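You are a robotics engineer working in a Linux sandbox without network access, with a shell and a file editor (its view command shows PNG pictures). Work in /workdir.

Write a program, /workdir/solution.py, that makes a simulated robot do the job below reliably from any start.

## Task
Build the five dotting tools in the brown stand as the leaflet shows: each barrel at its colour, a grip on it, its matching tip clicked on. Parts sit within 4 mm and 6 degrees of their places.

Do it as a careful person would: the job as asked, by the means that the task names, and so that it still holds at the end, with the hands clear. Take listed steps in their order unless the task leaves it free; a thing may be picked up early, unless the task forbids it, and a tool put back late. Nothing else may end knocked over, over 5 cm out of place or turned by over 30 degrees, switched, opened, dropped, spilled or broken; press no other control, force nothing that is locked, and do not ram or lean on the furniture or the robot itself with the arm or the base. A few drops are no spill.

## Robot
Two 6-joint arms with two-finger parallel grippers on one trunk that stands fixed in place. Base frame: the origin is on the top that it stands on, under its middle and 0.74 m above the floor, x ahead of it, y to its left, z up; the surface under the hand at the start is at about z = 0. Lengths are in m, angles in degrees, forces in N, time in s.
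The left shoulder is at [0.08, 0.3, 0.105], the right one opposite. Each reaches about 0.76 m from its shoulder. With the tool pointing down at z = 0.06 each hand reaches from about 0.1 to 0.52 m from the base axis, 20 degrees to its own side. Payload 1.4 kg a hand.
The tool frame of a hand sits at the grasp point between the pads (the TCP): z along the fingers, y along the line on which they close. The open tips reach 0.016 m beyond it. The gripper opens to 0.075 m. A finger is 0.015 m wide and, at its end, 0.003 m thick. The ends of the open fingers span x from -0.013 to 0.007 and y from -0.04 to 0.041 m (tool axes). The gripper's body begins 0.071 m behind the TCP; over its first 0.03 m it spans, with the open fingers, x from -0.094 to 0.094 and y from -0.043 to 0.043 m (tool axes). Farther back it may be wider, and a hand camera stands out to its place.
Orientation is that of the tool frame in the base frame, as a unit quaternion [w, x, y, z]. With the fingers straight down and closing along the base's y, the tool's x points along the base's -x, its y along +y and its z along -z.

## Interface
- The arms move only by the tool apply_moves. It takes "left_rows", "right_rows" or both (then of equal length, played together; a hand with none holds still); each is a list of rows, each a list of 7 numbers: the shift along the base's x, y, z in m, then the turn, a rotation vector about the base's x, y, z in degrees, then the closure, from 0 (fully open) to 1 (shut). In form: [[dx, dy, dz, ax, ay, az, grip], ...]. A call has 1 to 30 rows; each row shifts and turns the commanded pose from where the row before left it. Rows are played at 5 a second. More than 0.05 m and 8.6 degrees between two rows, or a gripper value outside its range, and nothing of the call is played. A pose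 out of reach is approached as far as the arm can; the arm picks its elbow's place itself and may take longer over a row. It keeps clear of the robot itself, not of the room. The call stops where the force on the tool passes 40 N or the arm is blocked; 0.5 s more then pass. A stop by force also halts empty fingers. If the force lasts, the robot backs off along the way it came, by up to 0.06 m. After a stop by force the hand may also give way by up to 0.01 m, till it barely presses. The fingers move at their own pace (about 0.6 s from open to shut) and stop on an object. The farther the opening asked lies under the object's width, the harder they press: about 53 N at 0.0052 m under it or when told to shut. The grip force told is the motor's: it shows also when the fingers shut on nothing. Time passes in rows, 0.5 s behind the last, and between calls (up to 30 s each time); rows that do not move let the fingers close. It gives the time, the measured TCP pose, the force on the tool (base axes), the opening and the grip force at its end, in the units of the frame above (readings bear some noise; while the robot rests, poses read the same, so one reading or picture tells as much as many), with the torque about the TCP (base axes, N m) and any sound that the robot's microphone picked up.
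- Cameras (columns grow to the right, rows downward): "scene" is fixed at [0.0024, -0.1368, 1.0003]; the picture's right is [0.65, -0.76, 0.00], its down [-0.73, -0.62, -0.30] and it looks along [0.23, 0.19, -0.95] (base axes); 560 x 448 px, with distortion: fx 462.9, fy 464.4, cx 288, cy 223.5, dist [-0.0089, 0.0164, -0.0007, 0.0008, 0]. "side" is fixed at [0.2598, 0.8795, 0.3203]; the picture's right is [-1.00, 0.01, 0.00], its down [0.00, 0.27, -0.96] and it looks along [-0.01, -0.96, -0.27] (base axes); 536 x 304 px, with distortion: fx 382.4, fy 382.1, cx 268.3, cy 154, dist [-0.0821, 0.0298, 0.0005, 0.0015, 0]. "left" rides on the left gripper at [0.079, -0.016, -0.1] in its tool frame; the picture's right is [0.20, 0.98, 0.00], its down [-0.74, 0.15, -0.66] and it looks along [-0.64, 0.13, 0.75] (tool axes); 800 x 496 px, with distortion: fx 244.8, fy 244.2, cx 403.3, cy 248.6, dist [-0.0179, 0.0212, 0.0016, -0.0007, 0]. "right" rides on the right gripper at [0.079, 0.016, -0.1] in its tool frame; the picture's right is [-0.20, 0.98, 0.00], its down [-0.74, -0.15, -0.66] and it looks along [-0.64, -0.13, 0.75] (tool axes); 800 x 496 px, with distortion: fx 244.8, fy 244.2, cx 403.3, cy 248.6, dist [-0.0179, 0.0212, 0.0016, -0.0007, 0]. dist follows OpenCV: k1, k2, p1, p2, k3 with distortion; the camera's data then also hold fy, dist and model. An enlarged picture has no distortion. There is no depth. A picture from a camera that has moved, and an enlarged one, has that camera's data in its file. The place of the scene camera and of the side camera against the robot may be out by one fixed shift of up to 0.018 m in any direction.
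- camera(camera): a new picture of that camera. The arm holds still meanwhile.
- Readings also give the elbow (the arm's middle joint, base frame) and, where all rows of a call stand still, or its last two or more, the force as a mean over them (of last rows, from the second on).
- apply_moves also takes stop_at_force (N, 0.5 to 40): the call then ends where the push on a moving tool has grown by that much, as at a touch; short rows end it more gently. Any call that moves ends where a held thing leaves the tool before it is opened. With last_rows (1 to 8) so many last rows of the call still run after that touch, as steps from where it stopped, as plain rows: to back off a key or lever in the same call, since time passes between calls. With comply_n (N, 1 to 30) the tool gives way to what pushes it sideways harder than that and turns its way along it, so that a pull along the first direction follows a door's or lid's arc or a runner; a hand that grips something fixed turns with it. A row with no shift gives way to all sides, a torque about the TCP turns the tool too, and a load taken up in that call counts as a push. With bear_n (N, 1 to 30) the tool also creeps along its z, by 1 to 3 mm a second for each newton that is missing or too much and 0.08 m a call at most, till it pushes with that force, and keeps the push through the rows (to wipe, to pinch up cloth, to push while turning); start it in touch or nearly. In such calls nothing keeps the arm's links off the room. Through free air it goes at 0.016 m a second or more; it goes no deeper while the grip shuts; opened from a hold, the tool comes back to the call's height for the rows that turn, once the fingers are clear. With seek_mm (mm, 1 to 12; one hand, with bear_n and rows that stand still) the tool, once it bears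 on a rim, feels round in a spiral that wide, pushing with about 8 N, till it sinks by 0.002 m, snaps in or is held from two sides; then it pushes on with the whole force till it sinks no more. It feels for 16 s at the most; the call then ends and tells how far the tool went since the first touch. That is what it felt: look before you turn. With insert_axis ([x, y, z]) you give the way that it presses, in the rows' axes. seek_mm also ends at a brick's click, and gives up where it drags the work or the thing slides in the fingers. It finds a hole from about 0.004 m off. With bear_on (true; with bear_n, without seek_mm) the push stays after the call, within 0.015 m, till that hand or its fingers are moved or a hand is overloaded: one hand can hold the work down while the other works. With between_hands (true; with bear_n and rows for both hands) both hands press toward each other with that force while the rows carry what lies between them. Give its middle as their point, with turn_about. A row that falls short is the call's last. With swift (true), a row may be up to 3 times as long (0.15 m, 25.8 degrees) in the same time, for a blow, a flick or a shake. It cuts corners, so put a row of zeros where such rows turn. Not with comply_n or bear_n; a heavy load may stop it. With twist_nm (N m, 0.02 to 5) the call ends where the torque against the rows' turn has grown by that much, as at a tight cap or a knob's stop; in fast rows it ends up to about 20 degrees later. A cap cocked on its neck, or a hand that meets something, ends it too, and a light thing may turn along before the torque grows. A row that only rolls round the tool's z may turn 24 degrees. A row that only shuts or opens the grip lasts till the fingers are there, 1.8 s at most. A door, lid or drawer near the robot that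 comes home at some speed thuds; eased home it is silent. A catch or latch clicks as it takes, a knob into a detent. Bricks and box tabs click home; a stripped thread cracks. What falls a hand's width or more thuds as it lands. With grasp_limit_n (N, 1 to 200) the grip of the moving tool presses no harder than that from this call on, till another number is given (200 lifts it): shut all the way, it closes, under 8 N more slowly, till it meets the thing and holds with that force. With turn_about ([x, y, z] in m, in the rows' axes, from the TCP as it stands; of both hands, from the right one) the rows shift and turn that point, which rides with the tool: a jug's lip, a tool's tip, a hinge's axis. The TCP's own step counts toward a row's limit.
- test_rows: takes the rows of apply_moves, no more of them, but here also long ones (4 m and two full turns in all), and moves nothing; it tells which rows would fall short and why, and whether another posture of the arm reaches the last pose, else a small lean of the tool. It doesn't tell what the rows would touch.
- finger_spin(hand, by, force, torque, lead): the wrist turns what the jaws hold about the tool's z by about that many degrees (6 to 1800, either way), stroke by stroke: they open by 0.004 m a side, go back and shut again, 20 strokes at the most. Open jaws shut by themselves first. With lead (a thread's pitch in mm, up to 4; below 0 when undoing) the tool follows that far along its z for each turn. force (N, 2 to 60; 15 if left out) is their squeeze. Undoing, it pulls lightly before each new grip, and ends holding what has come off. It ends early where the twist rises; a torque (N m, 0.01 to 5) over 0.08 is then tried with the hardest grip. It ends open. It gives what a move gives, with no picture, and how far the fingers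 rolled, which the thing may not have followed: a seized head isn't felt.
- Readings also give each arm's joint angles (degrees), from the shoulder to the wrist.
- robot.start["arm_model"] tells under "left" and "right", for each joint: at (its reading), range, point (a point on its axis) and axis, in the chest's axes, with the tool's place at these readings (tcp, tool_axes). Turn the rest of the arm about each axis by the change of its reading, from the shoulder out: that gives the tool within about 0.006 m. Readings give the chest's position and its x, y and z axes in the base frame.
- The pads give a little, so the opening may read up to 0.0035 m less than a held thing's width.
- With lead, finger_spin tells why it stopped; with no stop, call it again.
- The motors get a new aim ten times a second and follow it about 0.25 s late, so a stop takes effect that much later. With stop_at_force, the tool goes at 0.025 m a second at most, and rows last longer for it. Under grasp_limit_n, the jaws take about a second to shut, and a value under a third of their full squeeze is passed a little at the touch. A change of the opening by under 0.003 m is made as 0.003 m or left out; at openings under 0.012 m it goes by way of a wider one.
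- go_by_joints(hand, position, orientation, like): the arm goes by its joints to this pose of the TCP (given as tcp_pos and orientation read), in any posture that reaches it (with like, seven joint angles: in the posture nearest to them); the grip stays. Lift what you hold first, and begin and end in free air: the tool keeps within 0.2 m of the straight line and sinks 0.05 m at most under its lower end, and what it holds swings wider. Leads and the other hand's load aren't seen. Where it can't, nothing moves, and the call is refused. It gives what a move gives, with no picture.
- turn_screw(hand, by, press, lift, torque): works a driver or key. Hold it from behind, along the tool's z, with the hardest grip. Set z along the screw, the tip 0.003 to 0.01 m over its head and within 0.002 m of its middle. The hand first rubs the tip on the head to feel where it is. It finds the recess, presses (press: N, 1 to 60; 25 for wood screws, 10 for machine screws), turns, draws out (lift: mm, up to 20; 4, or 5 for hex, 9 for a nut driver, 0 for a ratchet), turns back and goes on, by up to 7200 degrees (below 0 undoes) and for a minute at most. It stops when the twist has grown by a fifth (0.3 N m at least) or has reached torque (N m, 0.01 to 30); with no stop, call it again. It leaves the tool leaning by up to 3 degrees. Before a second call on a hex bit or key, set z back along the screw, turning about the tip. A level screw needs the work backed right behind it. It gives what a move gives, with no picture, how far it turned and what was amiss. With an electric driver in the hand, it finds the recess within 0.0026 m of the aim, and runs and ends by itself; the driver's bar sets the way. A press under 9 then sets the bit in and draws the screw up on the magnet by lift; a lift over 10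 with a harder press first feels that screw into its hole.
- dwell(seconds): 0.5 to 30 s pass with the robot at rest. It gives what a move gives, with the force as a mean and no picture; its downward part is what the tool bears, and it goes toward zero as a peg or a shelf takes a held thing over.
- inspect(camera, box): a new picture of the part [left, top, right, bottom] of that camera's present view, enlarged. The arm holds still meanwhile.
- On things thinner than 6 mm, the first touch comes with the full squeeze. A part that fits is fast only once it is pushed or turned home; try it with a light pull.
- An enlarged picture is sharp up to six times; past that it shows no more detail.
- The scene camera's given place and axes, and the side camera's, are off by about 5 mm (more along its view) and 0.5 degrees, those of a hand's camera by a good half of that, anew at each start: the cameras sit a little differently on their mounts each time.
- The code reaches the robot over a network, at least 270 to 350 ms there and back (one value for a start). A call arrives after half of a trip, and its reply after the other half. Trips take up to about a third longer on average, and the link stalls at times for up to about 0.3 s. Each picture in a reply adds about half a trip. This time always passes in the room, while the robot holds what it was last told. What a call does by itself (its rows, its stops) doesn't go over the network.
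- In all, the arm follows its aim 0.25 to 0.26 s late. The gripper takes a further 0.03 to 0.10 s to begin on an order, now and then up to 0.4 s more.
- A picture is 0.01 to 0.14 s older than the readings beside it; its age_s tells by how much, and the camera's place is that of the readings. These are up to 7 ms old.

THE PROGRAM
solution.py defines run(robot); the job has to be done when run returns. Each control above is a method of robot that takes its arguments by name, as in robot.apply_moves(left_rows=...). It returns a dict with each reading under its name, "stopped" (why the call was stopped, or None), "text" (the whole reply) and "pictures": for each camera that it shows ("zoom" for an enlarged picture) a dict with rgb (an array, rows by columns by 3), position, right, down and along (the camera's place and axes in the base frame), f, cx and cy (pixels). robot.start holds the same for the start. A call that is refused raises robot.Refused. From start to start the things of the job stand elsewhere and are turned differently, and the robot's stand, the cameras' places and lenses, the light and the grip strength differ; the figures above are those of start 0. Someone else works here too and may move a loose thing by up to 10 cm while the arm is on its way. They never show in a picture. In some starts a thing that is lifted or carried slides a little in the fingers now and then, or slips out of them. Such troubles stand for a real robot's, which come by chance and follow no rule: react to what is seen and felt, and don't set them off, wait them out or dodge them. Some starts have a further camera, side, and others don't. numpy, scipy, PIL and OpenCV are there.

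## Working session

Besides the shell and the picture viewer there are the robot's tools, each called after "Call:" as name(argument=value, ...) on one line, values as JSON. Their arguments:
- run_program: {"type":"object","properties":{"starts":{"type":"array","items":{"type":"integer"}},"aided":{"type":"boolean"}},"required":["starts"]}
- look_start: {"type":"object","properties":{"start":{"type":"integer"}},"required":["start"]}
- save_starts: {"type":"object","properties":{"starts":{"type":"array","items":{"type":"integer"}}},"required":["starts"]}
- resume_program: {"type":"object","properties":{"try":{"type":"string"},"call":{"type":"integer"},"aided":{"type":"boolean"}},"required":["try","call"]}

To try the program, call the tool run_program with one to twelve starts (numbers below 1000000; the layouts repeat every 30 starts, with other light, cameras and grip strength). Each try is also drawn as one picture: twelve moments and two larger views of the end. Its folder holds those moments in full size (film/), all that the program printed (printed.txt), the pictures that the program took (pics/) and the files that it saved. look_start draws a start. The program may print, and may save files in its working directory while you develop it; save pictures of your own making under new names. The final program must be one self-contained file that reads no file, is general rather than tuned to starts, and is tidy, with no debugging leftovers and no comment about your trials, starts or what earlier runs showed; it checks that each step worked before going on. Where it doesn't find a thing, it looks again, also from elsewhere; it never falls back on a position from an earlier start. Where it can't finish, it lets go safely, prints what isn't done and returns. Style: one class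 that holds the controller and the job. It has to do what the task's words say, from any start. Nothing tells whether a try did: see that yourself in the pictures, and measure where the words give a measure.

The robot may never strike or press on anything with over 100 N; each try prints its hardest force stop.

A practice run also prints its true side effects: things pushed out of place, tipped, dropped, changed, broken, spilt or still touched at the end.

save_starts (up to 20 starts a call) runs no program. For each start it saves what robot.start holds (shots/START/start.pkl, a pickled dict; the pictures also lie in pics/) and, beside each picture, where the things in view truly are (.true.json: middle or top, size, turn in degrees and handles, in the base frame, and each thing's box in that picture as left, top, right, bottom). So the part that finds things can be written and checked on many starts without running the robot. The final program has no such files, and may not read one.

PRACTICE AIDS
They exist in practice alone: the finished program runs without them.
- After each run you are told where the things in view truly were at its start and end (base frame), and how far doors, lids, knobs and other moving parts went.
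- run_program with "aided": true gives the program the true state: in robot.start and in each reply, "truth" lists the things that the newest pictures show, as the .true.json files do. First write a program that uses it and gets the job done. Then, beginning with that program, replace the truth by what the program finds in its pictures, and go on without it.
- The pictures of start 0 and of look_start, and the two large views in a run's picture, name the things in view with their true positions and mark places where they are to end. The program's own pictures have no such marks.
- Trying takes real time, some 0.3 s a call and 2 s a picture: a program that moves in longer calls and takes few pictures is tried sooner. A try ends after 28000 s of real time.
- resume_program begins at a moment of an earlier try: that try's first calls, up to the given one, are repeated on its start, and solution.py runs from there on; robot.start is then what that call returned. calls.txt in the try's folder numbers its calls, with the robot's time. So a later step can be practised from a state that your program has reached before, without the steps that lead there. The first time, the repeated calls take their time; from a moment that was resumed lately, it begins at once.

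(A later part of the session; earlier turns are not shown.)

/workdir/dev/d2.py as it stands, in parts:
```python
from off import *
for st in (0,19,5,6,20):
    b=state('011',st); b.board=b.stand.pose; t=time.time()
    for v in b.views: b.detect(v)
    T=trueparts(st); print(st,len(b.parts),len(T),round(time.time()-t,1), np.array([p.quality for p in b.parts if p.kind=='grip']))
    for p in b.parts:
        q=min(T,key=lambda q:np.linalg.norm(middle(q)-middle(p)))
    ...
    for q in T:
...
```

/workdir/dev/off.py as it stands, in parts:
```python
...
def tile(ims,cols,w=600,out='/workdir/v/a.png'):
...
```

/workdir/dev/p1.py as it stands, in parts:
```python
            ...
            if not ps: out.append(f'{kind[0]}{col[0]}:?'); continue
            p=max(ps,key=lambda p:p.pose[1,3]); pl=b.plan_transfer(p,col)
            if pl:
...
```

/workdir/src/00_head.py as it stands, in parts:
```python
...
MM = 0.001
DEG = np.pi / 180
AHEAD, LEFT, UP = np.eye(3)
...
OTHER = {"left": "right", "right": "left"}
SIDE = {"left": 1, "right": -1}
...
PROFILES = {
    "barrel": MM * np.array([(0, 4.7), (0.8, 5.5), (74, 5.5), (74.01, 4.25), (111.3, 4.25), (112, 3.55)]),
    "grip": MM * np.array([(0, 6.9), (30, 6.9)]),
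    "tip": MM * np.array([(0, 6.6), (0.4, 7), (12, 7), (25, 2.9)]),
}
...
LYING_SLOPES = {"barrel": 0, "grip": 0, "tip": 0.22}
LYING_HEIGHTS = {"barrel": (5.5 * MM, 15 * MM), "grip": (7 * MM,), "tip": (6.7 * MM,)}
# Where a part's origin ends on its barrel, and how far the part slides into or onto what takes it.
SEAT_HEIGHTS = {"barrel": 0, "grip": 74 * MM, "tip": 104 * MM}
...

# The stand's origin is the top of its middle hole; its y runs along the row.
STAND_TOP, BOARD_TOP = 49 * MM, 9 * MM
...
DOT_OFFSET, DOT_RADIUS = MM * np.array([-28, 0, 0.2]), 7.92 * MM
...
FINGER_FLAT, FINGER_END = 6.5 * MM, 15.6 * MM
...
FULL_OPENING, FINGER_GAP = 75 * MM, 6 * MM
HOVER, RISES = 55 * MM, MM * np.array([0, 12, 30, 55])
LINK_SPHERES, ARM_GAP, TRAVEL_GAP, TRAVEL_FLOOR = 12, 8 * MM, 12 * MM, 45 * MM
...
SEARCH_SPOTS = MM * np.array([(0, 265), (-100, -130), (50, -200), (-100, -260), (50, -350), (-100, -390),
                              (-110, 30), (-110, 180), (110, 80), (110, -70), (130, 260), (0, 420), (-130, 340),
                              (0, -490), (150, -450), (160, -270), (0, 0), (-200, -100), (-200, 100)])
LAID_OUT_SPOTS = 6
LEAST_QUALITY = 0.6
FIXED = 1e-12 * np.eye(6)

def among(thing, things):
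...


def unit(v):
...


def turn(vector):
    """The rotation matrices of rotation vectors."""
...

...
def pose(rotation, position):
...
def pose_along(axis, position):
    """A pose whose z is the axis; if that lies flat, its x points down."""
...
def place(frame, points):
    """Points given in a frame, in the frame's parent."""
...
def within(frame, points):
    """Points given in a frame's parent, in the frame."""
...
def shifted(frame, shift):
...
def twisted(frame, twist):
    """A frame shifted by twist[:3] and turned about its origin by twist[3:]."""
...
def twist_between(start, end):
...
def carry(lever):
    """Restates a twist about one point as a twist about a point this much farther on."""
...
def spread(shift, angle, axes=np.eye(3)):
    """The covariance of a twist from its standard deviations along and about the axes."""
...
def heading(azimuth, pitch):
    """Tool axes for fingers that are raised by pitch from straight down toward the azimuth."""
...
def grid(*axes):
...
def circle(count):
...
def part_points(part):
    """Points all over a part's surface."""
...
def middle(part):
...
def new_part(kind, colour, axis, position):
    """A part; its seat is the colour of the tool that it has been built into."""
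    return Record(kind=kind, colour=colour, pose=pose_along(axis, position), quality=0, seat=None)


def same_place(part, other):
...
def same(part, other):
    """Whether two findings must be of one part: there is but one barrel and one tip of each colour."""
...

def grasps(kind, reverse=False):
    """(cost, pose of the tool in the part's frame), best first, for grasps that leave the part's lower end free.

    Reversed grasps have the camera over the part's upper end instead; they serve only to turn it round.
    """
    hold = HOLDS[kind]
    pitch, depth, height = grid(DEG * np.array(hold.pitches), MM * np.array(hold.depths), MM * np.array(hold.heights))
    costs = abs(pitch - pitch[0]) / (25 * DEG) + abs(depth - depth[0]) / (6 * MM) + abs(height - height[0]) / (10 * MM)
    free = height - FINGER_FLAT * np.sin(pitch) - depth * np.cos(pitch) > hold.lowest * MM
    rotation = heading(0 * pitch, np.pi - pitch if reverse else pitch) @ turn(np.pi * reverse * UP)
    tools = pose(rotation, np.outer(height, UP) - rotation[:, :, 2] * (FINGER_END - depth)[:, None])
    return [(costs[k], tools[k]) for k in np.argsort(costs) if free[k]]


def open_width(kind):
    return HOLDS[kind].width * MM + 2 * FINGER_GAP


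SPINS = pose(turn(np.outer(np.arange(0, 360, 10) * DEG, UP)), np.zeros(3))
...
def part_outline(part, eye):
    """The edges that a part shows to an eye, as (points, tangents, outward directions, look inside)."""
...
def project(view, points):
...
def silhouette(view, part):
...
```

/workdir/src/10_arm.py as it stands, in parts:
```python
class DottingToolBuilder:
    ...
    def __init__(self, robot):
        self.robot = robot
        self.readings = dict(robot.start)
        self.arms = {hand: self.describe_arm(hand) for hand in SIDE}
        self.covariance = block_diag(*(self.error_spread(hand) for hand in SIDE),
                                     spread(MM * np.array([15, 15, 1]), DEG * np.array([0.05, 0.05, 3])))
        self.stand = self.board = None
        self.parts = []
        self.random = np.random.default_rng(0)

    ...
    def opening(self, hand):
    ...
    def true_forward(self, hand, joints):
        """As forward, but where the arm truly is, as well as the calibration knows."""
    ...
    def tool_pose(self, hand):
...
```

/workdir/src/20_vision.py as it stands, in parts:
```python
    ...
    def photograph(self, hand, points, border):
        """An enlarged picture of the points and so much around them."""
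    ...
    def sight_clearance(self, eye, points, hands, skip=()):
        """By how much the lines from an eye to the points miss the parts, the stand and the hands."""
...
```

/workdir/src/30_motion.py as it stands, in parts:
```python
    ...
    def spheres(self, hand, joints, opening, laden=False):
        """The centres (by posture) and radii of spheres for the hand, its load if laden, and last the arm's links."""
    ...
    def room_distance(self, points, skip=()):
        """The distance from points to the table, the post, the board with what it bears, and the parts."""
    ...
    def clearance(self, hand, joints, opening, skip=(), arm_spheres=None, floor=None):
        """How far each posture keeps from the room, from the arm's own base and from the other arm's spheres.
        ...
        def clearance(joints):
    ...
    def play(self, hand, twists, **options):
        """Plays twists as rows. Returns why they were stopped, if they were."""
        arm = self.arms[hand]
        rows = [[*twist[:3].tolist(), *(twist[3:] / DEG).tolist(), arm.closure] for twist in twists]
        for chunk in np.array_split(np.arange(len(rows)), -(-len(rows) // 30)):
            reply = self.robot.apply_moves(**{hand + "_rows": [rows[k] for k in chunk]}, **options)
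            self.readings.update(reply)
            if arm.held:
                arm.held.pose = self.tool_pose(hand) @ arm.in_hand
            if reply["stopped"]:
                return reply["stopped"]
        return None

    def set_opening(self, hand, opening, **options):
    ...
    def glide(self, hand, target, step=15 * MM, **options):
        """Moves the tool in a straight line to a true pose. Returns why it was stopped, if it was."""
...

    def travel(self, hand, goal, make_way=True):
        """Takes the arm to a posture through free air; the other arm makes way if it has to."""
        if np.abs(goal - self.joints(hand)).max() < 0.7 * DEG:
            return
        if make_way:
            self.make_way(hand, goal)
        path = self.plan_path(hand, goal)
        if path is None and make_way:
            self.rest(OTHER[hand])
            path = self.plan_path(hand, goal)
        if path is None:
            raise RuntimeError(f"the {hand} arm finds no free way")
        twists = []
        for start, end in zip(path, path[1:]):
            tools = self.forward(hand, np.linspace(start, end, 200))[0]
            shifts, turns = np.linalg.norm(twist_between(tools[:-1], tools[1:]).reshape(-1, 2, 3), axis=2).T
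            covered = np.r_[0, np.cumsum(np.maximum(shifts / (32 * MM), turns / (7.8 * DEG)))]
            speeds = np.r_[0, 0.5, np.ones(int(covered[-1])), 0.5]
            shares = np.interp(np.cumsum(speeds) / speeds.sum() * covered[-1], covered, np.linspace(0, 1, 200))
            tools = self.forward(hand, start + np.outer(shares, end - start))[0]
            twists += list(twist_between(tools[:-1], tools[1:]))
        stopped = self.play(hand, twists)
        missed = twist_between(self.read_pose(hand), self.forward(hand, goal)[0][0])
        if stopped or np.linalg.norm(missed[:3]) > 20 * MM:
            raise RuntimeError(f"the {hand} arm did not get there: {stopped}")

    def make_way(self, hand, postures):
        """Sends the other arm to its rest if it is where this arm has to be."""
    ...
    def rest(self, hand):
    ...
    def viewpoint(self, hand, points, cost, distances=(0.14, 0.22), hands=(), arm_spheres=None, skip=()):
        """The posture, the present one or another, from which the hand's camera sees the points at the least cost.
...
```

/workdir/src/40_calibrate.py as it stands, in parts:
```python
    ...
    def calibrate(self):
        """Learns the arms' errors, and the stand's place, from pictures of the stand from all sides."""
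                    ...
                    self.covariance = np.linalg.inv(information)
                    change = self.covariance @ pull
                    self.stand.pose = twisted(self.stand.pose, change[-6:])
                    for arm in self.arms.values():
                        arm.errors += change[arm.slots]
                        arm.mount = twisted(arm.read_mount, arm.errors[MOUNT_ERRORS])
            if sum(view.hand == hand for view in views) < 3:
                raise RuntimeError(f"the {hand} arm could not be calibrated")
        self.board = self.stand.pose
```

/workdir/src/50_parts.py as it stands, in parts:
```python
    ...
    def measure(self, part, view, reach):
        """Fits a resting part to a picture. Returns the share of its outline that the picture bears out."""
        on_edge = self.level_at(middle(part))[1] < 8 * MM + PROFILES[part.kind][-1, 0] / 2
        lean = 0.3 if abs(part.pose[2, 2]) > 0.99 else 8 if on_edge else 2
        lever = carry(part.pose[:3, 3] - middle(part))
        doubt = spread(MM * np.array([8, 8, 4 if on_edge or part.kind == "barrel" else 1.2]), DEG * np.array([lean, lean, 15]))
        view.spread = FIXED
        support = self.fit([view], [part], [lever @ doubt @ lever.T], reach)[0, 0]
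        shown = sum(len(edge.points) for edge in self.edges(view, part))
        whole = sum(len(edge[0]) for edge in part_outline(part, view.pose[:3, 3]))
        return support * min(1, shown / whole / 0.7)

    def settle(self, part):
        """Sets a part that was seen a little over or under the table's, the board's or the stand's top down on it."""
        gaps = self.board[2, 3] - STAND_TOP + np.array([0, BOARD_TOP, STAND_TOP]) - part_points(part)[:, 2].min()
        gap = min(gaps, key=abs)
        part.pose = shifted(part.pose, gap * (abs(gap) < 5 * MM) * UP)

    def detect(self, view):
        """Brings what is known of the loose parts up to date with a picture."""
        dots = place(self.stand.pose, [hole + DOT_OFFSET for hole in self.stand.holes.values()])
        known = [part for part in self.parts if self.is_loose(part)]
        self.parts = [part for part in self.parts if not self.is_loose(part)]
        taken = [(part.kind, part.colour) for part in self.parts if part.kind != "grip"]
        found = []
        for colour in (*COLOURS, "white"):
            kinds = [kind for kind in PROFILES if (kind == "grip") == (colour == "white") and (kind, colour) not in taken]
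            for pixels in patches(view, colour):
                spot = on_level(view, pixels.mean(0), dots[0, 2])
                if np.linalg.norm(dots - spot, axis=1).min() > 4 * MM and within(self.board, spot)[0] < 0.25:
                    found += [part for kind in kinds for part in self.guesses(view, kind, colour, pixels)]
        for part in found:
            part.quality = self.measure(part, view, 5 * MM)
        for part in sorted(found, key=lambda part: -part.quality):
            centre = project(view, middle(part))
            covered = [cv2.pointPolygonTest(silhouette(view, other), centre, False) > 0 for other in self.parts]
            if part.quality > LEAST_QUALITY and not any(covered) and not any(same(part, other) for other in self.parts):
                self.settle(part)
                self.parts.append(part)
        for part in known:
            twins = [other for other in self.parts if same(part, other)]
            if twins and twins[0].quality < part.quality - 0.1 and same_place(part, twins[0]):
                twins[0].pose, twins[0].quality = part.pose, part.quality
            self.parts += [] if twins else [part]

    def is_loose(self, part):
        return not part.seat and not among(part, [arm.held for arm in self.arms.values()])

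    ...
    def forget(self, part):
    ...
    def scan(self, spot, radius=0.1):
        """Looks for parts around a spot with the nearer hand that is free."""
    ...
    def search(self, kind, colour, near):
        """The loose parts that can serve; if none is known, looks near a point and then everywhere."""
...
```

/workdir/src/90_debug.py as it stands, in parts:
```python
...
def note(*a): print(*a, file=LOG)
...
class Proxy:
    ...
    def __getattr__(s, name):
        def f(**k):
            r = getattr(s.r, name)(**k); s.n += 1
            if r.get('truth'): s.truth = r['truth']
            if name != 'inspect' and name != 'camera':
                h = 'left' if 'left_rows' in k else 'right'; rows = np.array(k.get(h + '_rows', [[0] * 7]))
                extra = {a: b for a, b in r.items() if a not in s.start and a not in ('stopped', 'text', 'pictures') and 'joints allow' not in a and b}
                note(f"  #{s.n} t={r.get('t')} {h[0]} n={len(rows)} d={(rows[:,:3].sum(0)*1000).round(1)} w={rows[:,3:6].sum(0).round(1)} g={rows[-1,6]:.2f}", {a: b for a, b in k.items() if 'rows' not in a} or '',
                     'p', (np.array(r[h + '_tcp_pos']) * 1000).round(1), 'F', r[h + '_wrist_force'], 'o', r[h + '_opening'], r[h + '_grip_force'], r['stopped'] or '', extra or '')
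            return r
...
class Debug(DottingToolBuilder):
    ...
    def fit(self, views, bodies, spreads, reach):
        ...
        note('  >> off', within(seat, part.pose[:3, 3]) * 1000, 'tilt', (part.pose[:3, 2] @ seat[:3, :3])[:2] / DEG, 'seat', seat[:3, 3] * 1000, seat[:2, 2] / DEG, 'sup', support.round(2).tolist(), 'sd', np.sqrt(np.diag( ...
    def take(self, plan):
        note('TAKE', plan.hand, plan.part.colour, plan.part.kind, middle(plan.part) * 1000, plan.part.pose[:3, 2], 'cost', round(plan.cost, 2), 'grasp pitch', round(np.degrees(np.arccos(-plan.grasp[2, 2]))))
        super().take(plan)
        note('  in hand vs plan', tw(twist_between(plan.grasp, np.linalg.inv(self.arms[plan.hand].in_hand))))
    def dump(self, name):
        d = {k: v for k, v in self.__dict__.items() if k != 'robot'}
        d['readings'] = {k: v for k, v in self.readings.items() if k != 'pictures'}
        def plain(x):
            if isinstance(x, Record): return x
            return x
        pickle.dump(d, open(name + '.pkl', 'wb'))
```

```bash
cd /workdir && python3 - <<'E'
p='/workdir/src/00_head.py'; s=open(p).read()
a=s.index('def grasps(kind'); b=s.index('def open_width')
s=s[:a]+'''def grasp_at(pitch, depth, height):
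    """The tool's pose in a part's frame, with the fingers' ends so deep past the axis at that height."""
    rotation = heading(0 * pitch, pitch)
    return pose(rotation, np.multiply.outer(height, UP) - rotation[..., 2] * np.expand_dims(FINGER_END - depth, -1))


def grasps(kind, for_seating):
    """(cost, grasp), the best first. Those for seating a part leave its lower end free."""
    hold = HOLDS[kind]
    choices = (hold.pitches, hold.depths, hold.heights) if for_seating else (ANY_PITCHES, ANY_DEPTHS, hold.any_heights)
    pitch, depth, height = (values * size for values, size in zip(grid(*choices), (DEG, MM, MM)))
    costs = (abs(abs(pitch) - pitch[0]) / (25 * DEG) + abs(depth - depth[0]) / (5 * MM)
             + abs(height - height[0]) / (HOLDS[kind].heights[0] * MM))
    free = height - FINGER_FLAT * np.sin(pitch) - depth * np.cos(pitch) > hold.lowest * MM
    tools = grasp_at(pitch, depth, height)
    return [(costs[k], tools[k]) for k in np.argsort(costs) if free[k] or not for_seating]


'''+s[b:]
a=s.index("# Where a part's origin ends"); b=s.index("# The stand's origin")
s=s[:a]+'''# How far over its hole's floor a part ends, and how far it slides into or onto what takes it.
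SEAT_HEIGHTS = {"barrel": 0, "grip": 74 * MM, "tip": 104 * MM}
ENTRY_DEPTHS = {"barrel": 30 * MM, "grip": 38 * MM, "tip": 8 * MM}
SEAT_TOLERANCE = 1.5 * MM
# Ways to hold a part, in degrees and mm, the best first: the fingers' pitch from the axis, how far their ends pass
# it and at what height; the part's width there, the least height of a finger on it, the heights for merely moving
# it, the height for pressing it home from above, and the forces for that in N.
HOLDS = {
    "barrel": Record(pitches=(68, 73, 63, 78, 58, 85, 40), depths=(7, 5, 3.5), heights=(87, 92), width=8.5, lowest=75,
                     any_heights=(87, 55, 25), press_height=98, forces=(6,)),
    "grip": Record(pitches=(30, 20, 40, 10, 50, 0, 60, 70, 80, 90), depths=(8, 5, 3.5), heights=(20, 23), width=14,
                   lowest=8, any_heights=(15, 8, 22), press_height=14, forces=(8,)),
    "tip": Record(pitches=(72, 77, 67, 82, 62, 87, 52, 92, 40, 25), depths=(5, 4, 3), heights=(10.5, 12), width=14,
                  lowest=2.3, any_heights=(8, 11, 4), press_height=5, forces=(14, 22, 30)),
}
ANY_PITCHES, ANY_DEPTHS = (90, -90, 103, -103, 75, -75, 118, -118, 60, -60, 30, 0), (5, 3.5, 2)
PRESS_PITCHES = DEG * np.array([11, 14, 7])
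WRIST_COMPLIANCE = 5.8 * DEG

'''+s[b:]
s=s.replace("LEAST_QUALITY = 0.6","LEAST_QUALITY = 0.6\nATTEMPTS = 8")
open(p,'w').write(s)

p='/workdir/src/30_motion.py'; s=open(p).read()
s=s.replace('''            if arm.held:
                arm.held.pose = self.tool_pose(hand) @ arm.in_hand
            if reply''','''            self.sounds.append(reply.get("heard") or "")
            if arm.held:
                arm.held.pose = self.tool_pose(hand) @ arm.in_hand
                if not self.feels(hand, arm.held):
                    raise RuntimeError(f"the {arm.held.colour} {arm.held.kind} slipped out of the fingers")
            if reply''')
s=s.replace('''    def travel(self, hand, goal, make_way=True):''','''    def rise(self, hand, height, **options):
        """Moves the tool straight up, or down. Returns how far it went."""
        start = self.tool_pose(hand)
        self.glide(hand, shifted(start, height * UP), **options)
        return self.tool_pose(hand)[2, 3] - start[2, 3]

    def travel(self, hand, goal, make_way=True):''')
open(p,'w').write(s)

p='/workdir/src/10_arm.py'; s=open(p).read()
s=s.replace("        self.parts = []\n","        self.parts, self.sounds = [], []\n")
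open(p,'w').write(s)

p='/workdir/src/50_parts.py'; s=open(p).read()
a=s.index("        for part in sorted(found, key"); b=s.index("    def is_loose")
s=s[:a]+'''        shown = []
        for part in sorted(found, key=lambda part: -part.quality):
            centre = project(view, middle(part))
            covered = [cv2.pointPolygonTest(silhouette(view, other), centre, False) > 0 for other in shown + self.parts]
            if part.quality > LEAST_QUALITY and not any(covered) and not any(same(part, other) for other in shown):
                self.settle(part)
                shown.append(part)
        self.parts += shown
        for part in known:
            twin = next((other for other in shown if same(part, other)), None)
            if twin:
                self.forget(twin)
                if twin.quality > part.quality - 0.15 or not same_place(part, twin):
                    part.pose, part.quality = twin.pose, twin.quality
            if twin or self.share_in_view(view, part, 8 * MM) < 0.9:
                self.parts.append(part)

    def share_in_view(self, view, part, margin):
        """The share of a part's outline that lies so far inside the picture and clear of what might hide it."""
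        eye = view.pose[:3, 3]
        points = place(part.pose, np.vstack([edge[0] for edge in part_outline(part, eye)]))
        pixels, border = project(view, points), 3 + margin * view.focal / np.linalg.norm(middle(part) - eye)
        inside = ((pixels > border) & (pixels < view.size - border)).all(1)
        return np.mean(inside & (self.sight_clearance(eye, points, view.hands, [part]) > max(margin / 2, 0.6 * MM)))

'''+s[b:]
a=s.index("        shown = sum(len(edge.points)"); b=s.index("    def settle")
s=s[:a]+'''        return support * min(1, self.share_in_view(view, part, 0) / 0.7)

'''+s[b:]
open(p,'w').write(s)
E
cat > src/60_plan.py <<'E'

    # ----- Choosing how to hold a part -----

    def built(self, kind, colour):
        """The part of this kind that has been set on the tool of this colour, or None."""
        return next((part for part in self.parts if (part.kind, part.seat) == (kind, colour)), None)

    def tool_parts(self, colour):
        return [part for part in self.parts if part.seat == colour]

    def seat_pose(self, kind, colour):
        """Where a part of this kind is to end in the tool of this colour."""
        height = SEAT_HEIGHTS[kind] - ENTRY_DEPTHS["barrel"]
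        return self.stand.pose @ pose(np.eye(3), self.stand.holes[colour] + height * UP)

    def cheapest(self, hand, tools, costs, opening, skip):
        """The cost and the index of the best of these poses for the tool to come down to."""
        joints, margins = self.reach(hand, np.concatenate([shifted(tools, rise * UP) for rise in RISES]))
        joints, margins = joints.reshape(len(RISES), -1, 6), margins.reshape(len(RISES), -1).min(0)
        bends = (joints[0] - self.arms[hand].at)[:, 4:] ** 2 @ (0.5, 0.1)
        costs = costs + bends + np.where(margins > 3 * DEG, np.maximum(1.2 - margins / (12 * DEG), 0) ** 2, np.inf)
        best = np.inf, None
        for batch in np.array_split(np.argsort(costs), 1 + len(costs) // 6):
            if len(batch) and costs[batch[0]] < best[0]:
                clear = self.clearance(hand, joints[:, batch].reshape(-1, 6), opening, skip)
                clear = clear.reshape(len(RISES), -1).min(0)
                totals = costs[batch] + np.where(clear > 0, np.maximum(1 - clear / (2 * MM), 0) ** 2, np.inf)
                best = min(best, (totals.min(), batch[totals.argmin()]), key=lambda choice: choice[0])
        return best

    def best_take(self, hand, part, grasp, near=None):
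        """The cost of taking a resting part with a grasp, the part's frame, and the grasp spun about its axis."""
        origin, axis = part.pose[:3, 3], part.pose[:3, 2]
        frames = [pose_along(axis, origin)]
        if part.kind == "grip":
            frames.append(pose_along(-axis, origin + PROFILES["grip"][-1, 0] * axis))
        options = [(frame, spun) for frame in frames for spun in SPINS @ grasp
                   if abs((frame @ spun)[2, 1]) < 0.55 and (frame @ spun)[2, 2] < -0.4]
        if not options:
            return np.inf, None
        tools = np.array([frame @ spun for frame, spun in options])
        costs = 4 * abs(tools[:, 2, 1])
        if near is not None:
            costs += 2 * np.linalg.norm(twist_between(near, tools)[:, 3:], axis=1)
        cost, best = self.cheapest(hand, tools, costs, open_width(part.kind), [part, self.arms[hand].held])
        return cost, None if best is None else options[best]

    def best_seating(self, hand, kind, colour, grasp):
        """The cost of seating a part that is held with this grasp, and the tool's pose then."""
        tools = self.seat_pose(kind, colour) @ SPINS @ grasp
        cost, best = self.cheapest(hand, tools, 0, open_width(kind), self.tool_parts(colour))
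        return cost, None if best is None else tools[best]

    def plan_take(self, part, colour=None):
        """The best way to take a part straight to its seat on a tool, or with no colour merely to lift it; or None."""
        best = Record(cost=np.inf)
        for own_cost, grasp in grasps(part.kind, for_seating=bool(colour)):
            for hand in self.arms if own_cost < best.cost else ():
                across = SIDE[hand] * (middle(part)[1] - self.stand.pose[1, 3]) < 0
                cost = own_cost + across + self.best_take(hand, part, grasp)[0]
                if colour and cost < best.cost:
                    cost += self.best_seating(hand, part.kind, colour, grasp)[0]
                if cost < best.cost:
                    best = Record(cost=cost, hand=hand, part=part, grasp=grasp, direct=bool(colour))
        return best if best.cost < np.inf else None

    def plan_laying(self, hand, colour=None):
        """The tool's pose for laying the held part on a clear spot, if it can be, one that it can be seated from."""
        part, grasp = self.arms[hand].held, np.linalg.inv(self.arms[hand].in_hand)
        length = PROFILES[part.kind][-1, 0]
        stances = [(unit(flat - LYING_SLOPES[part.kind] * UP), LYING_HEIGHTS[part.kind][0]) for flat in circle(12)]
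        stances.sort(key=lambda stance: -stance[0][0])
        stances += [(UP, length / 2)] if part.kind != "barrel" else []
        x, y = grid(MM * np.array([-70, -30, 10, 50]), MM * np.r_[-330:-150:40, -80:81:80, 170:350:40])
        spots = place(self.board, np.column_stack([x, y, 0 * x + BOARD_TOP - STAND_TOP]))
        handy = self.stand.pose[:3, 3] + 0.19 * SIDE[hand] * LEFT
        fallback = None
        for spot in sorted(spots, key=lambda spot: np.linalg.norm(spot - handy)):
            for axis, height in stances:
                laid = new_part(part.kind, part.colour, axis, spot + height * UP - length / 2 * axis)
                if self.room_distance(part_points(laid) * (1, 1, 0) + 27 * MM * UP, [part]).min() > 17 * MM:
                    take = self.best_take(hand, laid, shifted(grasp, -3 * MM * grasp[:3, 2]))[1]
                    if take:
                        tool = take[0] @ shifted(take[1], 3 * MM * take[1][:3, 2])
                        fallback = tool if fallback is None else fallback
                        if not colour or self.plan_take(laid, colour):
                            return tool
        return fallback

    def wrist_give(self, hand, tools, force):
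        """The twists by which the soft wrist gives way at these poses of the tool to a force on the fingers' ends."""
        tools, points, axes = self.true_forward(hand, self.reach(hand, tools)[0])
        points, axes = points[:, 3:], axes[:, 3:]
        angles = WRIST_COMPLIANCE * np.cross(axes, place(tools, [10 * MM * UP]) - points) @ force
        return np.einsum("nj,njk->nk", angles, np.concatenate([np.cross(axes, tools[:, None, :3, 3] - points), axes], -1))

    def plan_press(self, part):
        """The hand and the tool's pose for pressing a part home from above, with the wrist in line with the force."""
        upright = pose(np.eye(3), place(part.pose, HOLDS[part.kind].press_height * MM * UP))
        tools = np.concatenate([upright @ SPINS @ grasp_at(pitch, 0.0, 0.0) for pitch in PRESS_PITCHES])
        choices = []
        for hand in self.arms:
            bends = np.linalg.norm(self.wrist_give(hand, tools, 25 * UP)[:, 3:], axis=1)
            cost, best = self.cheapest(hand, tools, bends / DEG, open_width(part.kind), self.tool_parts(part.seat))
            choices += [] if best is None else [(cost, hand, tools[best])]
        if not choices:
            raise RuntimeError(f"no hand can get at the {part.seat} tool from above")
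        return min(choices, key=lambda choice: choice[0])[1:]
E
cat > src/70_handle.py <<'E'

    # ----- Taking a part and laying it down -----

    def feels(self, hand, part):
        """Whether the shut fingers are about as far apart as the part is wide."""
        return -4 * MM < self.opening(hand) - HOLDS[part.kind].width * MM < 3.5 * MM

    def held_spread(self, hand, slide):
        """How far a held part may be from where it is thought to be: it cannot move toward a finger."""
        tool = self.tool_pose(hand)
        lever = carry(self.arms[hand].held.pose[:3, 3] - place(tool, 10 * MM * UP))
        return lever @ spread((slide, 0.5 * MM, slide), DEG * np.array([0.7, 5, 0.7]), tool[:3, :3]) @ lever.T

    def close_on(self, hand, part):
        """Shuts the fingers on a part, which that brings to their middle."""
        self.set_opening(hand, 0)
        if not self.feels(hand, part):
            raise RuntimeError(f"the fingers did not get hold of the {part.colour} {part.kind}")
        in_hand = np.linalg.inv(self.tool_pose(hand)) @ part.pose
        height = within(in_hand, 10 * MM * UP)[2]
        axis = unit(in_hand[:3, 2] * (1, 0, 1))
        self.arms[hand].in_hand = pose_along(axis, place(in_hand, height * UP) * (1, 0, 1) - height * axis)
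        self.arms[hand].held = part

    def let_go(self, hand):
        """Opens the fingers a little and takes them straight up."""
        part, self.arms[hand].held = self.arms[hand].held, None
        self.set_opening(hand, open_width(part.kind))
        self.rise(hand, HOVER)

    def take(self, plan):
        """Picks a part up, looking at it and its neighbours on the way down and at it in the fingers."""
        hand, part, arm = plan.hand, plan.part, self.arms[plan.hand]
        self.set_opening(hand, open_width(part.kind))
        hover = shifted(np.matmul(*self.best_take(hand, part, plan.grasp)[1]), HOVER * UP)
        self.travel(hand, self.reach(hand, hover)[0][0])
        self.last_seen = middle(part)
        self.detect(self.photograph(hand, part_points(part), 30 * MM))
        take = among(part, self.parts) and self.best_take(hand, part, plan.grasp, hover)[1]
        if not take or np.linalg.norm(middle(part) - self.last_seen) > 20 * MM:
            raise RuntimeError(f"the {part.colour} {part.kind} does not lie as it did")
        part.pose, grasp = take
        if np.linalg.norm(twist_between(hover, shifted(part.pose @ grasp, HOVER * UP)) * (1, 1, 0, 0.03, 0.03, 0.03)) > 7 * MM:
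            self.glide(hand, shifted(part.pose @ grasp, HOVER * UP))
        self.glide(hand, shifted(part.pose @ grasp, 20 * MM * UP), stop_at_force=15)
        if self.measure(part, self.photograph(hand, part_points(part), 10 * MM), 6 * MM) < LEAST_QUALITY - 0.1:
            self.forget(part)
            raise RuntimeError(f"the {part.colour} {part.kind} is not where it was")
        part.pose = pose_along(part.pose[:3, 2], part.pose[:3, 3])
        for _ in range(3):
            self.glide(hand, part.pose @ grasp, step=8 * MM, stop_at_force=12)
            if np.linalg.norm((self.tool_pose(hand) - part.pose @ grasp)[:3, 3]) < 1.2 * MM:
                break
        self.close_on(hand, part)
        self.rise(hand, HOVER)
        view = self.photograph(hand, part_points(part), 10 * MM)
        view.spread = FIXED
        self.fit([view], [part], [self.held_spread(hand, 2 * MM)], 6 * MM)
        arm.in_hand = np.linalg.inv(self.tool_pose(hand)) @ part.pose

    def lay_down(self, hand, colour=None):
        """Lays the held part on the board, if it can be, so that it can be taken to its seat on a tool."""
        part, tool = self.arms[hand].held, self.plan_laying(hand, colour)
        if tool is None:
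            raise RuntimeError(f"there is no room to lay the {part.colour} {part.kind} down")
        self.travel(hand, self.reach(hand, shifted(tool, HOVER * UP))[0][0])
        self.glide(hand, shifted(tool, 12 * MM * UP))
        self.glide(hand, tool, step=4 * MM, stop_at_force=10)
        self.let_go(hand)
        part.quality = 0

    # ----- Looking at a seat -----

    def move_stand(self, new):
        """Follows the stand, which slides on the board, with all that it bears."""
        moved = twist_between(self.stand.pose, new) * (1, 1, 0, 0, 0, 1)
        change = twisted(self.stand.pose, moved) @ np.linalg.inv(self.stand.pose)
        for thing in (self.stand, *(part for part in self.parts if part.seat)):
            thing.pose = change @ thing.pose

    def watch(self, hand, kind, colour, other_tools):
        """Takes a hand to where its camera sees a seat, crosswise to the other's view and clear of its poses."""
        other = OTHER[hand]
        entry = place(self.seat_pose(kind, colour), ENTRY_DEPTHS[kind] * UP)
        points = entry + np.outer(MM * np.array([0.5, 60, 115] if kind == "barrel" else [-45, -4, 3, 22]), UP)
        across = unit(((other_tools[0] @ self.arms[other].mount)[:3, 3] - entry) * (1, 1, 0))
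        centres, radii = self.spheres(other, self.reach(other, other_tools)[0], open_width(kind))

        def cost(tools, eyes):
            return 4 * (unit(eyes * (1, 1, 0)) @ across) ** 2 + 4 * (eyes[:, 2] - 0.25) ** 2

        self.set_opening(hand, FULL_OPENING)
        goal = self.viewpoint(hand, points, cost, (0.12, 0.2), [(other_tools[0], self.opening(other))],
                              (centres.reshape(-1, 3), np.tile(radii, len(other_tools))),
                              [*self.tool_parts(colour), self.arms[other].held])
        if goal is None:
            raise RuntimeError(f"the {hand} camera finds no place to watch the {colour} tool from")
        self.travel(hand, goal, make_way=False)

    def go_over_seat(self, hand, kind, colour, seated, heights):
        """Brings a hand to the first of some heights over its pose at a seat, and the other to watch at the second."""
        tools = np.array([shifted(seated, height * UP) for height in (heights[1], *RISES)])
        self.make_way(hand, self.reach(hand, tools)[0])
        self.travel(hand, self.reach(hand, shifted(seated, heights[0] * UP))[0][0])
        self.watch(OTHER[hand], kind, colour, tools)

    def compare(self, hand, part, colour, doubt, reach):
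        """Measures a part and what takes it with both cameras. Returns the seat, or None if they were not made out.

        The hand's own camera is taken as right, so that its moves can go by the result.
        """
        seat = self.seat_pose(part.kind, colour)
        entry = place(seat, ENTRY_DEPTHS[part.kind] * UP)
        if part.kind == "barrel":
            taker, taker_doubt = self.stand, spread((reach / 2, reach / 2, MM), DEG * np.array([0.3, 0.3, 1]))
            points = entry + np.array([DOT_OFFSET, -DOT_OFFSET / 2])
        else:
            taker = self.built("barrel", colour)
            taker.pose = self.seat_pose("barrel", colour)
            lever = carry(taker.pose[:3, 3] - entry)
            taker_doubt = lever @ spread((reach / 2, reach / 2, MM), 0.7 * DEG) @ lever.T
            points = entry - np.outer((0, 45 * MM), UP)
        views = [self.photograph(name, np.vstack([points, part_points(part)]), 6 * MM + reach) for name in (hand, OTHER[hand])]
        views[0].spread, views[1].spread = FIXED, views[1].spread + spread(1 * MM, 0.2 * DEG)
        taker_before, part_before = taker.pose, part.pose
        support = self.fit(views, [part, taker], [doubt, taker_doubt], reach)
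        change, taker.pose = taker.pose @ np.linalg.inv(taker_before), taker_before
        self.report(change @ seat, part, support)
        if support[:, 0].min() < 0.45 or support[:, 1].max() < 0.6 or support[1, 1] < 0.45:
            part.pose = part_before
            return None
        moved = change @ self.stand.pose if taker is self.stand else shifted(self.stand.pose, place(change, entry) - entry)
        measured = part.pose
        self.move_stand(moved)
        part.pose = measured
        return change @ seat

    def report(self, seat, part, support):
        pass

    def look_at_held(self, hand, colour, reaches):
        """Measures the held part against its seat, looking farther afield if need be. Returns the seat."""
        arm = self.arms[hand]
        for reach in reaches:
            seat = self.compare(hand, arm.held, colour, self.held_spread(hand, reach / 2), reach)
            if seat is not None:
                arm.in_hand = np.linalg.inv(self.tool_pose(hand)) @ arm.held.pose
                return seat
        raise RuntimeError(f"the {arm.held.kind} and its seat on the {colour} tool were not made out")

    def look_at_seated(self, hand, part):
        """Measures a part that has been let go on its seat. Returns the seat, or None if the part is not on it."""
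        for reach in (6 * MM, 14 * MM):
            seat = self.compare(hand, part, part.seat, spread(reach / 2, 6 * DEG if part.kind == "tip" else DEG), reach)
            if seat is not None:
                off = within(seat, part.pose[:3, 3])
                part.height = off[2]
                return seat if np.hypot(*off[:2]) < 3 * MM and off[2] < ENTRY_DEPTHS[part.kind] + MM else None
        return None

    # ----- Seating a part -----

    def aim(self, hand, seat, height):
        """The tool's pose that puts the held part upright on the seat's axis, so high above the seat."""
        part = self.arms[hand].held
        righted = turn(np.cross(part.pose[:3, 2], seat[:3, 2])) @ part.pose[:3, :3]
        return pose(righted, place(seat, height * UP)) @ np.linalg.inv(self.arms[hand].in_hand)

    def line_up(self, hand, colour, seat):
        """Brings the held part to just above what takes it. Returns its height over the seat."""
        part = self.arms[hand].held
        wanted = ENTRY_DEPTHS[part.kind] + 2 * MM
        for tolerance in MM * np.linspace(0.5, 1, 8):
            self.glide(hand, self.aim(hand, seat, wanted))
            seat = self.look_at_held(hand, colour, (3 * MM, 8 * MM))
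            off, tilt = within(seat, part.pose[:3, 3]), np.linalg.norm(np.cross(part.pose[:3, 2], seat[:3, 2]))
            if np.hypot(*off[:2]) < tolerance and abs(off[2] - wanted) < 2 * MM and tilt < 1.5 * DEG:
                return off[2]
        raise RuntimeError(f"the {part.kind} could not be lined up with the {colour} tool")

    def enter(self, hand, colour):
        """Gets the held part started in or on what takes it. Returns its height over the seat."""
        part = self.arms[hand].held
        entry = ENTRY_DEPTHS[part.kind]
        seat = self.look_at_held(hand, colour, (6 * MM, 14 * MM))
        for _ in range(4):
            depth = self.line_up(hand, colour, seat) - entry + (3 if part.kind == "tip" else 5) * MM
            self.rise(hand, -depth, step=3 * MM)
            seat = self.look_at_held(hand, colour, (4 * MM, 8 * MM))
            off = within(seat, part.pose[:3, 3])
            if np.hypot(*off[:2]) < 1.5 * MM and off[2] < entry - (1 if part.kind == "tip" else 2.5) * MM:
                return off[2]
            self.rise(hand, depth + MM)
        raise RuntimeError(f"the {part.kind} does not go onto the {colour} tool")

    def seat_part(self, hand, colour):
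        """Carries the held part to its seat, slides it as far as it goes lightly, and lets go."""
        part = self.arms[hand].held
        seated = self.best_seating(hand, part.kind, colour, np.linalg.inv(self.arms[hand].in_hand))[1]
        if seated is None:
            return self.lay_down(hand, colour)
        entry = ENTRY_DEPTHS[part.kind]
        self.go_over_seat(hand, part.kind, colour, seated, (entry + 18 * MM, entry + 2 * MM))
        height = self.enter(hand, colour)
        part.seat = colour
        if part.kind == "tip":
            give = self.wrist_give(hand, self.tool_pose(hand), 3 * UP)
            self.play(hand, np.repeat(np.r_[-give, give] / 3, 3, axis=0))
        else:
            for _ in range(5):
                depth = min(height, 14 * MM)
                went = -self.rise(hand, -depth, step=5 * MM, stop_at_force=10)
                height -= went
                if height < 2 * MM or went < depth / 2:
                    break
        self.let_go(hand)
        self.check(hand, part)

    def check(self, hand, part):
        if self.look_at_seated(hand, part) is None:
            self.last_seen = middle(part)
            self.forget(part)
            raise RuntimeError(f"the {part.kind} is not on the {part.seat} tool")

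    def press_home(self, part):
        """Takes a part that stands too high on its seat from above, and presses it down till it clicks."""
        hand, tool = self.plan_press(part)
        self.set_opening(hand, open_width(part.kind))
        self.go_over_seat(hand, part.kind, part.seat, tool, (HOVER, HOVER))
        self.check(hand, part)
        seat = self.seat_pose(part.kind, part.seat)
        pinch = place(part.pose, HOLDS[part.kind].press_height * MM * UP)
        tool = pose(tool[:3, :3], pinch - FINGER_END * tool[:3, 2])
        self.glide(hand, shifted(tool, 15 * MM * UP))
        self.glide(hand, tool, step=5 * MM)
        self.close_on(hand, part)
        self.glide(hand, self.aim(hand, seat, within(seat, part.pose[:3, 3])[2]), step=3 * MM)
        for force in HOLDS[part.kind].forces:
            self.play(hand, np.zeros((4, 6)), bear_n=force, insert_axis=(-UP).tolist())
            if "click" in self.sounds[-1]:
                break
        self.play(hand, np.zeros((4, 6)), bear_n=1, insert_axis=(-UP).tolist())
        self.let_go(hand)
        self.check(hand, part)
E
cat > src/80_job.py <<'E'

    # ----- The job -----

    def survey(self):
        for spot in place(self.board, np.pad(SEARCH_SPOTS[:LAID_OUT_SPOTS], ((0, 0), (0, 1)))):
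            self.scan(spot)

    def is_done(self, kind, colour):
        part = self.built(kind, colour)
        return bool(part) and abs(part.height) < SEAT_TOLERANCE

    def advance(self, kind, colour):
        """Does the next step toward having the part of this kind on the tool of this colour."""
        holder = next((hand for hand, arm in self.arms.items() if arm.held), None)
        if holder:
            return self.seat_part(holder, colour)
        if self.built(kind, colour):
            return self.press_home(self.built(kind, colour))
        parts = self.search(kind, colour, self.last_seen)
        if not parts:
            raise RuntimeError(f"no {kind} for the {colour} tool was found")
        plans = [self.plan_take(part, colour) for part in parts]
        plans = plans if any(plans) else [self.plan_take(part) for part in parts]
        if not any(plans):
            raise RuntimeError(f"no hand can get at a {kind} for the {colour} tool")
        plan = min(filter(None, plans), key=lambda plan: plan.cost)
        self.take(plan)
        if not plan.direct:
            self.lay_down(plan.hand, colour)

    def recover(self):
        """Frees the hands after a setback, and looks around where a part was lost."""
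        for hand, arm in self.arms.items():
            if arm.held and not self.feels(hand, arm.held):
                self.last_seen = middle(arm.held)
                self.forget(arm.held)
                arm.held = None
            if not arm.held and arm.closure == 1:
                self.set_opening(hand, open_width("grip"))
            if self.clearance(hand, self.joints(hand), self.opening(hand), floor=TRAVEL_FLOOR)[0] < 0:
                self.rise(hand, HOVER)
        if not any(arm.held for arm in self.arms.values()):
            self.scan(self.last_seen)

    def build_in(self, kind, colour):
        for _ in range(ATTEMPTS):
            if self.is_done(kind, colour):
                break
            try:
                self.advance(kind, colour)
            except RuntimeError as setback:
                self.complain(setback)
                self.recover()

    def complain(self, setback):
        print(f"Trying again: {setback}.")
E
sed -i 's/        self.stand = self.board = None/        self.stand = self.board = self.last_seen = None/' src/10_arm.py
sed -i 's/        self.board = self.stand.pose$/        self.board, self.last_seen = self.stand.pose, self.stand.pose[:3, 3]/' src/40_calibrate.py
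sed -i 's/quality=0, seat=None)/quality=0, seat=None, height=np.inf)/' src/00_head.py
python3 - <<'E'
p='/workdir/src/90_debug.py'; s=open(p).read()
a=s.index("    def take(self, plan):")
s=s[:a]+'''    def take(self, plan):
        note('TAKE', plan.hand, plan.part.colour, plan.part.kind, middle(plan.part) * 1000, plan.part.pose[:3, 2], 'cost', round(plan.cost, 2), 'grasp pitch', round(np.degrees(np.arccos(-plan.grasp[2, 2]))), 'direct' if plan.direct else 'STAGED')
        super().take(plan)
        g = np.linalg.inv(self.arms[plan.hand].in_hand); e = place(g, FINGER_END * UP); z = g[:3, 2]; t = -(e[:2] @ z[:2]) / (z[:2] @ z[:2] + 1e-9); e2 = place(plan.grasp, FINGER_END * UP); z2 = plan.grasp[:3, 2]; t2 = -(e2[:2] @ z2[:2]) / (z2[:2] @ z2[:2] + 1e-9)
        note(f'  in hand: pitch {np.degrees(np.arccos(-z[2])):.1f} depth {-t*1000:.1f} ({-t2*1000:.1f}) height {(e+t*z)[2]*1000:.1f} ({(e2+t2*z2)[2]*1000:.1f})')
    def advance(self, kind, colour):
        note('ADVANCE', kind, colour, 'call', self.robot.n); self.dump(f'st{self.robot.n}'); super().advance(kind, colour)
    def complain(self, setback):
        note('SETBACK', setback); print('SETBACK', self.robot.n, setback)
    def dump(self, name):
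        d = {k: v for k, v in self.__dict__.items() if k != 'robot'}
        d['readings'] = {k: v for k, v in self.readings.items() if k != 'pictures'}; d['n'] = self.robot.n
        pickle.dump(d, open(name + '.pkl', 'wb'))
def resumed(robot, blob):
    import base64
    b = Debug.__new__(Debug); b.__dict__.update(pickle.loads(base64.b64decode(blob))); b.robot = Proxy(robot); b.robot.n = b.n; return b
'''
s=s.replace("not in ('stopped', 'text', 'pictures') and","not in ('stopped', 'text', 'pictures') and 'mean force' not in a and")
s=s.replace("r['stopped'] or '', extra","(r['stopped'] or '')[:90], extra")
open(p,'w').write(s)
E
cat > dev/r3.py <<'E'
def run(robot):
    b = Debug(Proxy(robot))
    try:
        b.quiet=True; b.calibrate(); b.quiet=False
        b.survey()
        for kind,colour in (('barrel','green'),('grip','green'),('tip','green'),('barrel','red'),('grip','red'),('tip','red')):
            b.build_in(kind,colour)
        b.rest('left'); b.rest('right')
    except Exception: note(traceback.format_exc()); print(traceback.format_exc())
E
./build.sh src/90_debug.py dev/r3.py; cd dev; sed -i 's/b.plan_transfer(p,col)/b.plan_take(p,col)/' p1.py; python3 p1.py 0; python3 d2.py | grep -v '^  '
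```

```text
1634 solution.py
0 2s bp:l0.7/p85/a-50 bb:l0.7/p85/a-50 bg:l0.9/p78/a-40 by:l1.3/p78/a-20 br:l1.3/p78/a-60 gr:r0.0/p30/a60 gy:r0.0/p30/a60 gg:r0.0/p30/a50 gb:r0.0/p30/a50 gp:NONE([ 370. -358.    7.],13) tr:r0.7/p72/a60 ty:r0.9/p77/a60 tg:r0.6/p72/a50 tb:r0.7/p77/a50 tp:r0.8/p72/a50
0 15 15 6.0 [0.95 0.89 0.99 0.96 0.92]
19 14 15 5.4 [0.94 0.83 0.99 0.95 0.92]
5 15 15 5.9 [0.97 0.81 0.94 0.87 0.94]
6 15 15 5.5 [0.9  0.9  0.97 0.92 0.91]
20 15 15 6.4 [0.99 0.93 0.95 0.87 0.92]
```

Call:
run_program(starts=[0])

```text
start 0: the program ran to its end; ended at 383 s after 321 calls; force stops 0; side effects: set tip green is still touched; picture: runs/015_start0/film.png
truly, at the start (base frame, m): red tool barrel middle [0.319, 0.323, 0.024], turned 90.0 degrees; white ribbed grip middle [0.376, -0.131, 0.024], turned -54.0 degrees; yellow tool barrel middle [0.319, 0.407, 0.024], turned 90.0 degrees; white ribbed grip middle [0.348, -0.163, 0.024], turned -90.0 degrees; green tool barrel middle [0.319, 0.239, 0.024], turned 90.0 degrees; white ribbed grip middle [0.368, -0.214, 0.024], turned 72.0 degrees; blue tool barrel middle [0.319, 0.365, 0.024], turned 90.0 degrees; white ribbed grip middle [0.348, -0.247, 0.024], turned -90.0 degrees; purple tool barrel middle [0.319, 0.281, 0.024], turned 90.0 degrees; white ribbed grip middle [0.37, -0.358, 0.007], turned 13.0 degrees; red ball tip middle [0.234, -0.264, 0.014], turned -106.0 degrees; yellow ball tip middle [0.222, -0.13, 0.014], turned -55.0 degrees; green ball tip middle [0.235, -0.33, 0.014], turned 75.0 degrees; blue ball tip middle [0.185, -0.137, 0.005], turned 147.0 degrees; purple ball tip middle [0.232, -0.186, 0.015], turned -85.0 degrees; tool work board middle [0.348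, 0.059, 0.012], turned -90.0 degrees
truly, at the end (base frame, m): red tool barrel middle [0.319, 0.323, 0.024], turned 90.0 degrees; white ribbed grip middle [0.314, 0.059, 0.108], turned -21.0 degrees; yellow tool barrel middle [0.319, 0.407, 0.024], turned 90.0 degrees; white ribbed grip middle [0.348, -0.163, 0.024], turned -90.0 degrees; green tool barrel middle [0.314, 0.059, 0.075], turned 49.0 degrees; white ribbed grip middle [0.368, -0.214, 0.024], turned 72.0 degrees; blue tool barrel middle [0.319, 0.365, 0.024], turned 90.0 degrees; white ribbed grip middle [0.348, -0.247, 0.024], turned -90.0 degrees; purple tool barrel middle [0.319, 0.281, 0.024], turned 90.0 degrees; white ribbed grip middle [0.37, -0.358, 0.007], turned 13.0 degrees; red ball tip middle [0.232, -0.264, 0.014], turned -160.0 degrees; yellow ball tip middle [0.221, -0.131, 0.014], turned -93.0 degrees; green ball tip middle [0.316, 0.15, 0.17], turned -131.0 degrees; blue ball tip middle [0.185, -0.137, 0.005], turned 147.0 degrees; purple ball tip middle [0.231, -0.187, 0.015], turned -131.0 degrees; brown tool stand middle [0.308, 0.059, 0.029], turned -90.0 degrees
SETBACK 157 the tip does not go onto the green tool
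SETBACK 201 the tip does not go onto the green tool
SETBACK 251 the tip does not go onto the green tool
SETBACK 304 the tip does not go onto the green tool
SETBACK 310 the tip and its seat on the green tool were not made out
SETBACK 314 the tip and its seat on the green tool were not made out
SETBACK 318 the tip and its seat on the green tool were not made out
Traceback (most recent call last):
  File "solution.py", line 1632, in run
    b.build_in(kind,colour)
    ~~~~~~~~~~^^^^^^^^^^^^^
  File "solution.py", line 1558, in build_in
    self.advance(kind, colour)
    ~~~~~~~~~~~~^^^^^^^^^^^^^^
  File "solution.py", line 1616, in advance
    note('ADVANCE', kind, colour, 'call', self.robot.n); self.dump(f'st{self.robot.n}'); super().advance(kind, colour)
                                                                                         ~~~~~~~~~~~~~~~^^^^^^^^^^^^^^
  File "solution.py", line 1524, in advance
    return self.seat_part(holder, colour)
           ~~~~~~~~~~~~~~^^^^^^^^^^^^^^^^
  File "solution.py", line 1468, in seat_part
    height = self.enter(hand, colour)
  File "solution.py", line 1449, in enter
    seat = self.look_at_held(hand, colour, (6 * MM, 14 * MM))
  File "solution.py", line 1409, in look_at_held
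    seat = self.compare(hand, arm.held, colour, self.held_spread(hand, reach / 2), reach)
  File "solution.py", line 1383, in compare
    taker.pose = self.seat_pose("barrel", colour)
    ^^^^^^^^^^
AttributeError: 'NoneType' object has no attribute 'pose' and no __dict__ for setting new attributes
```

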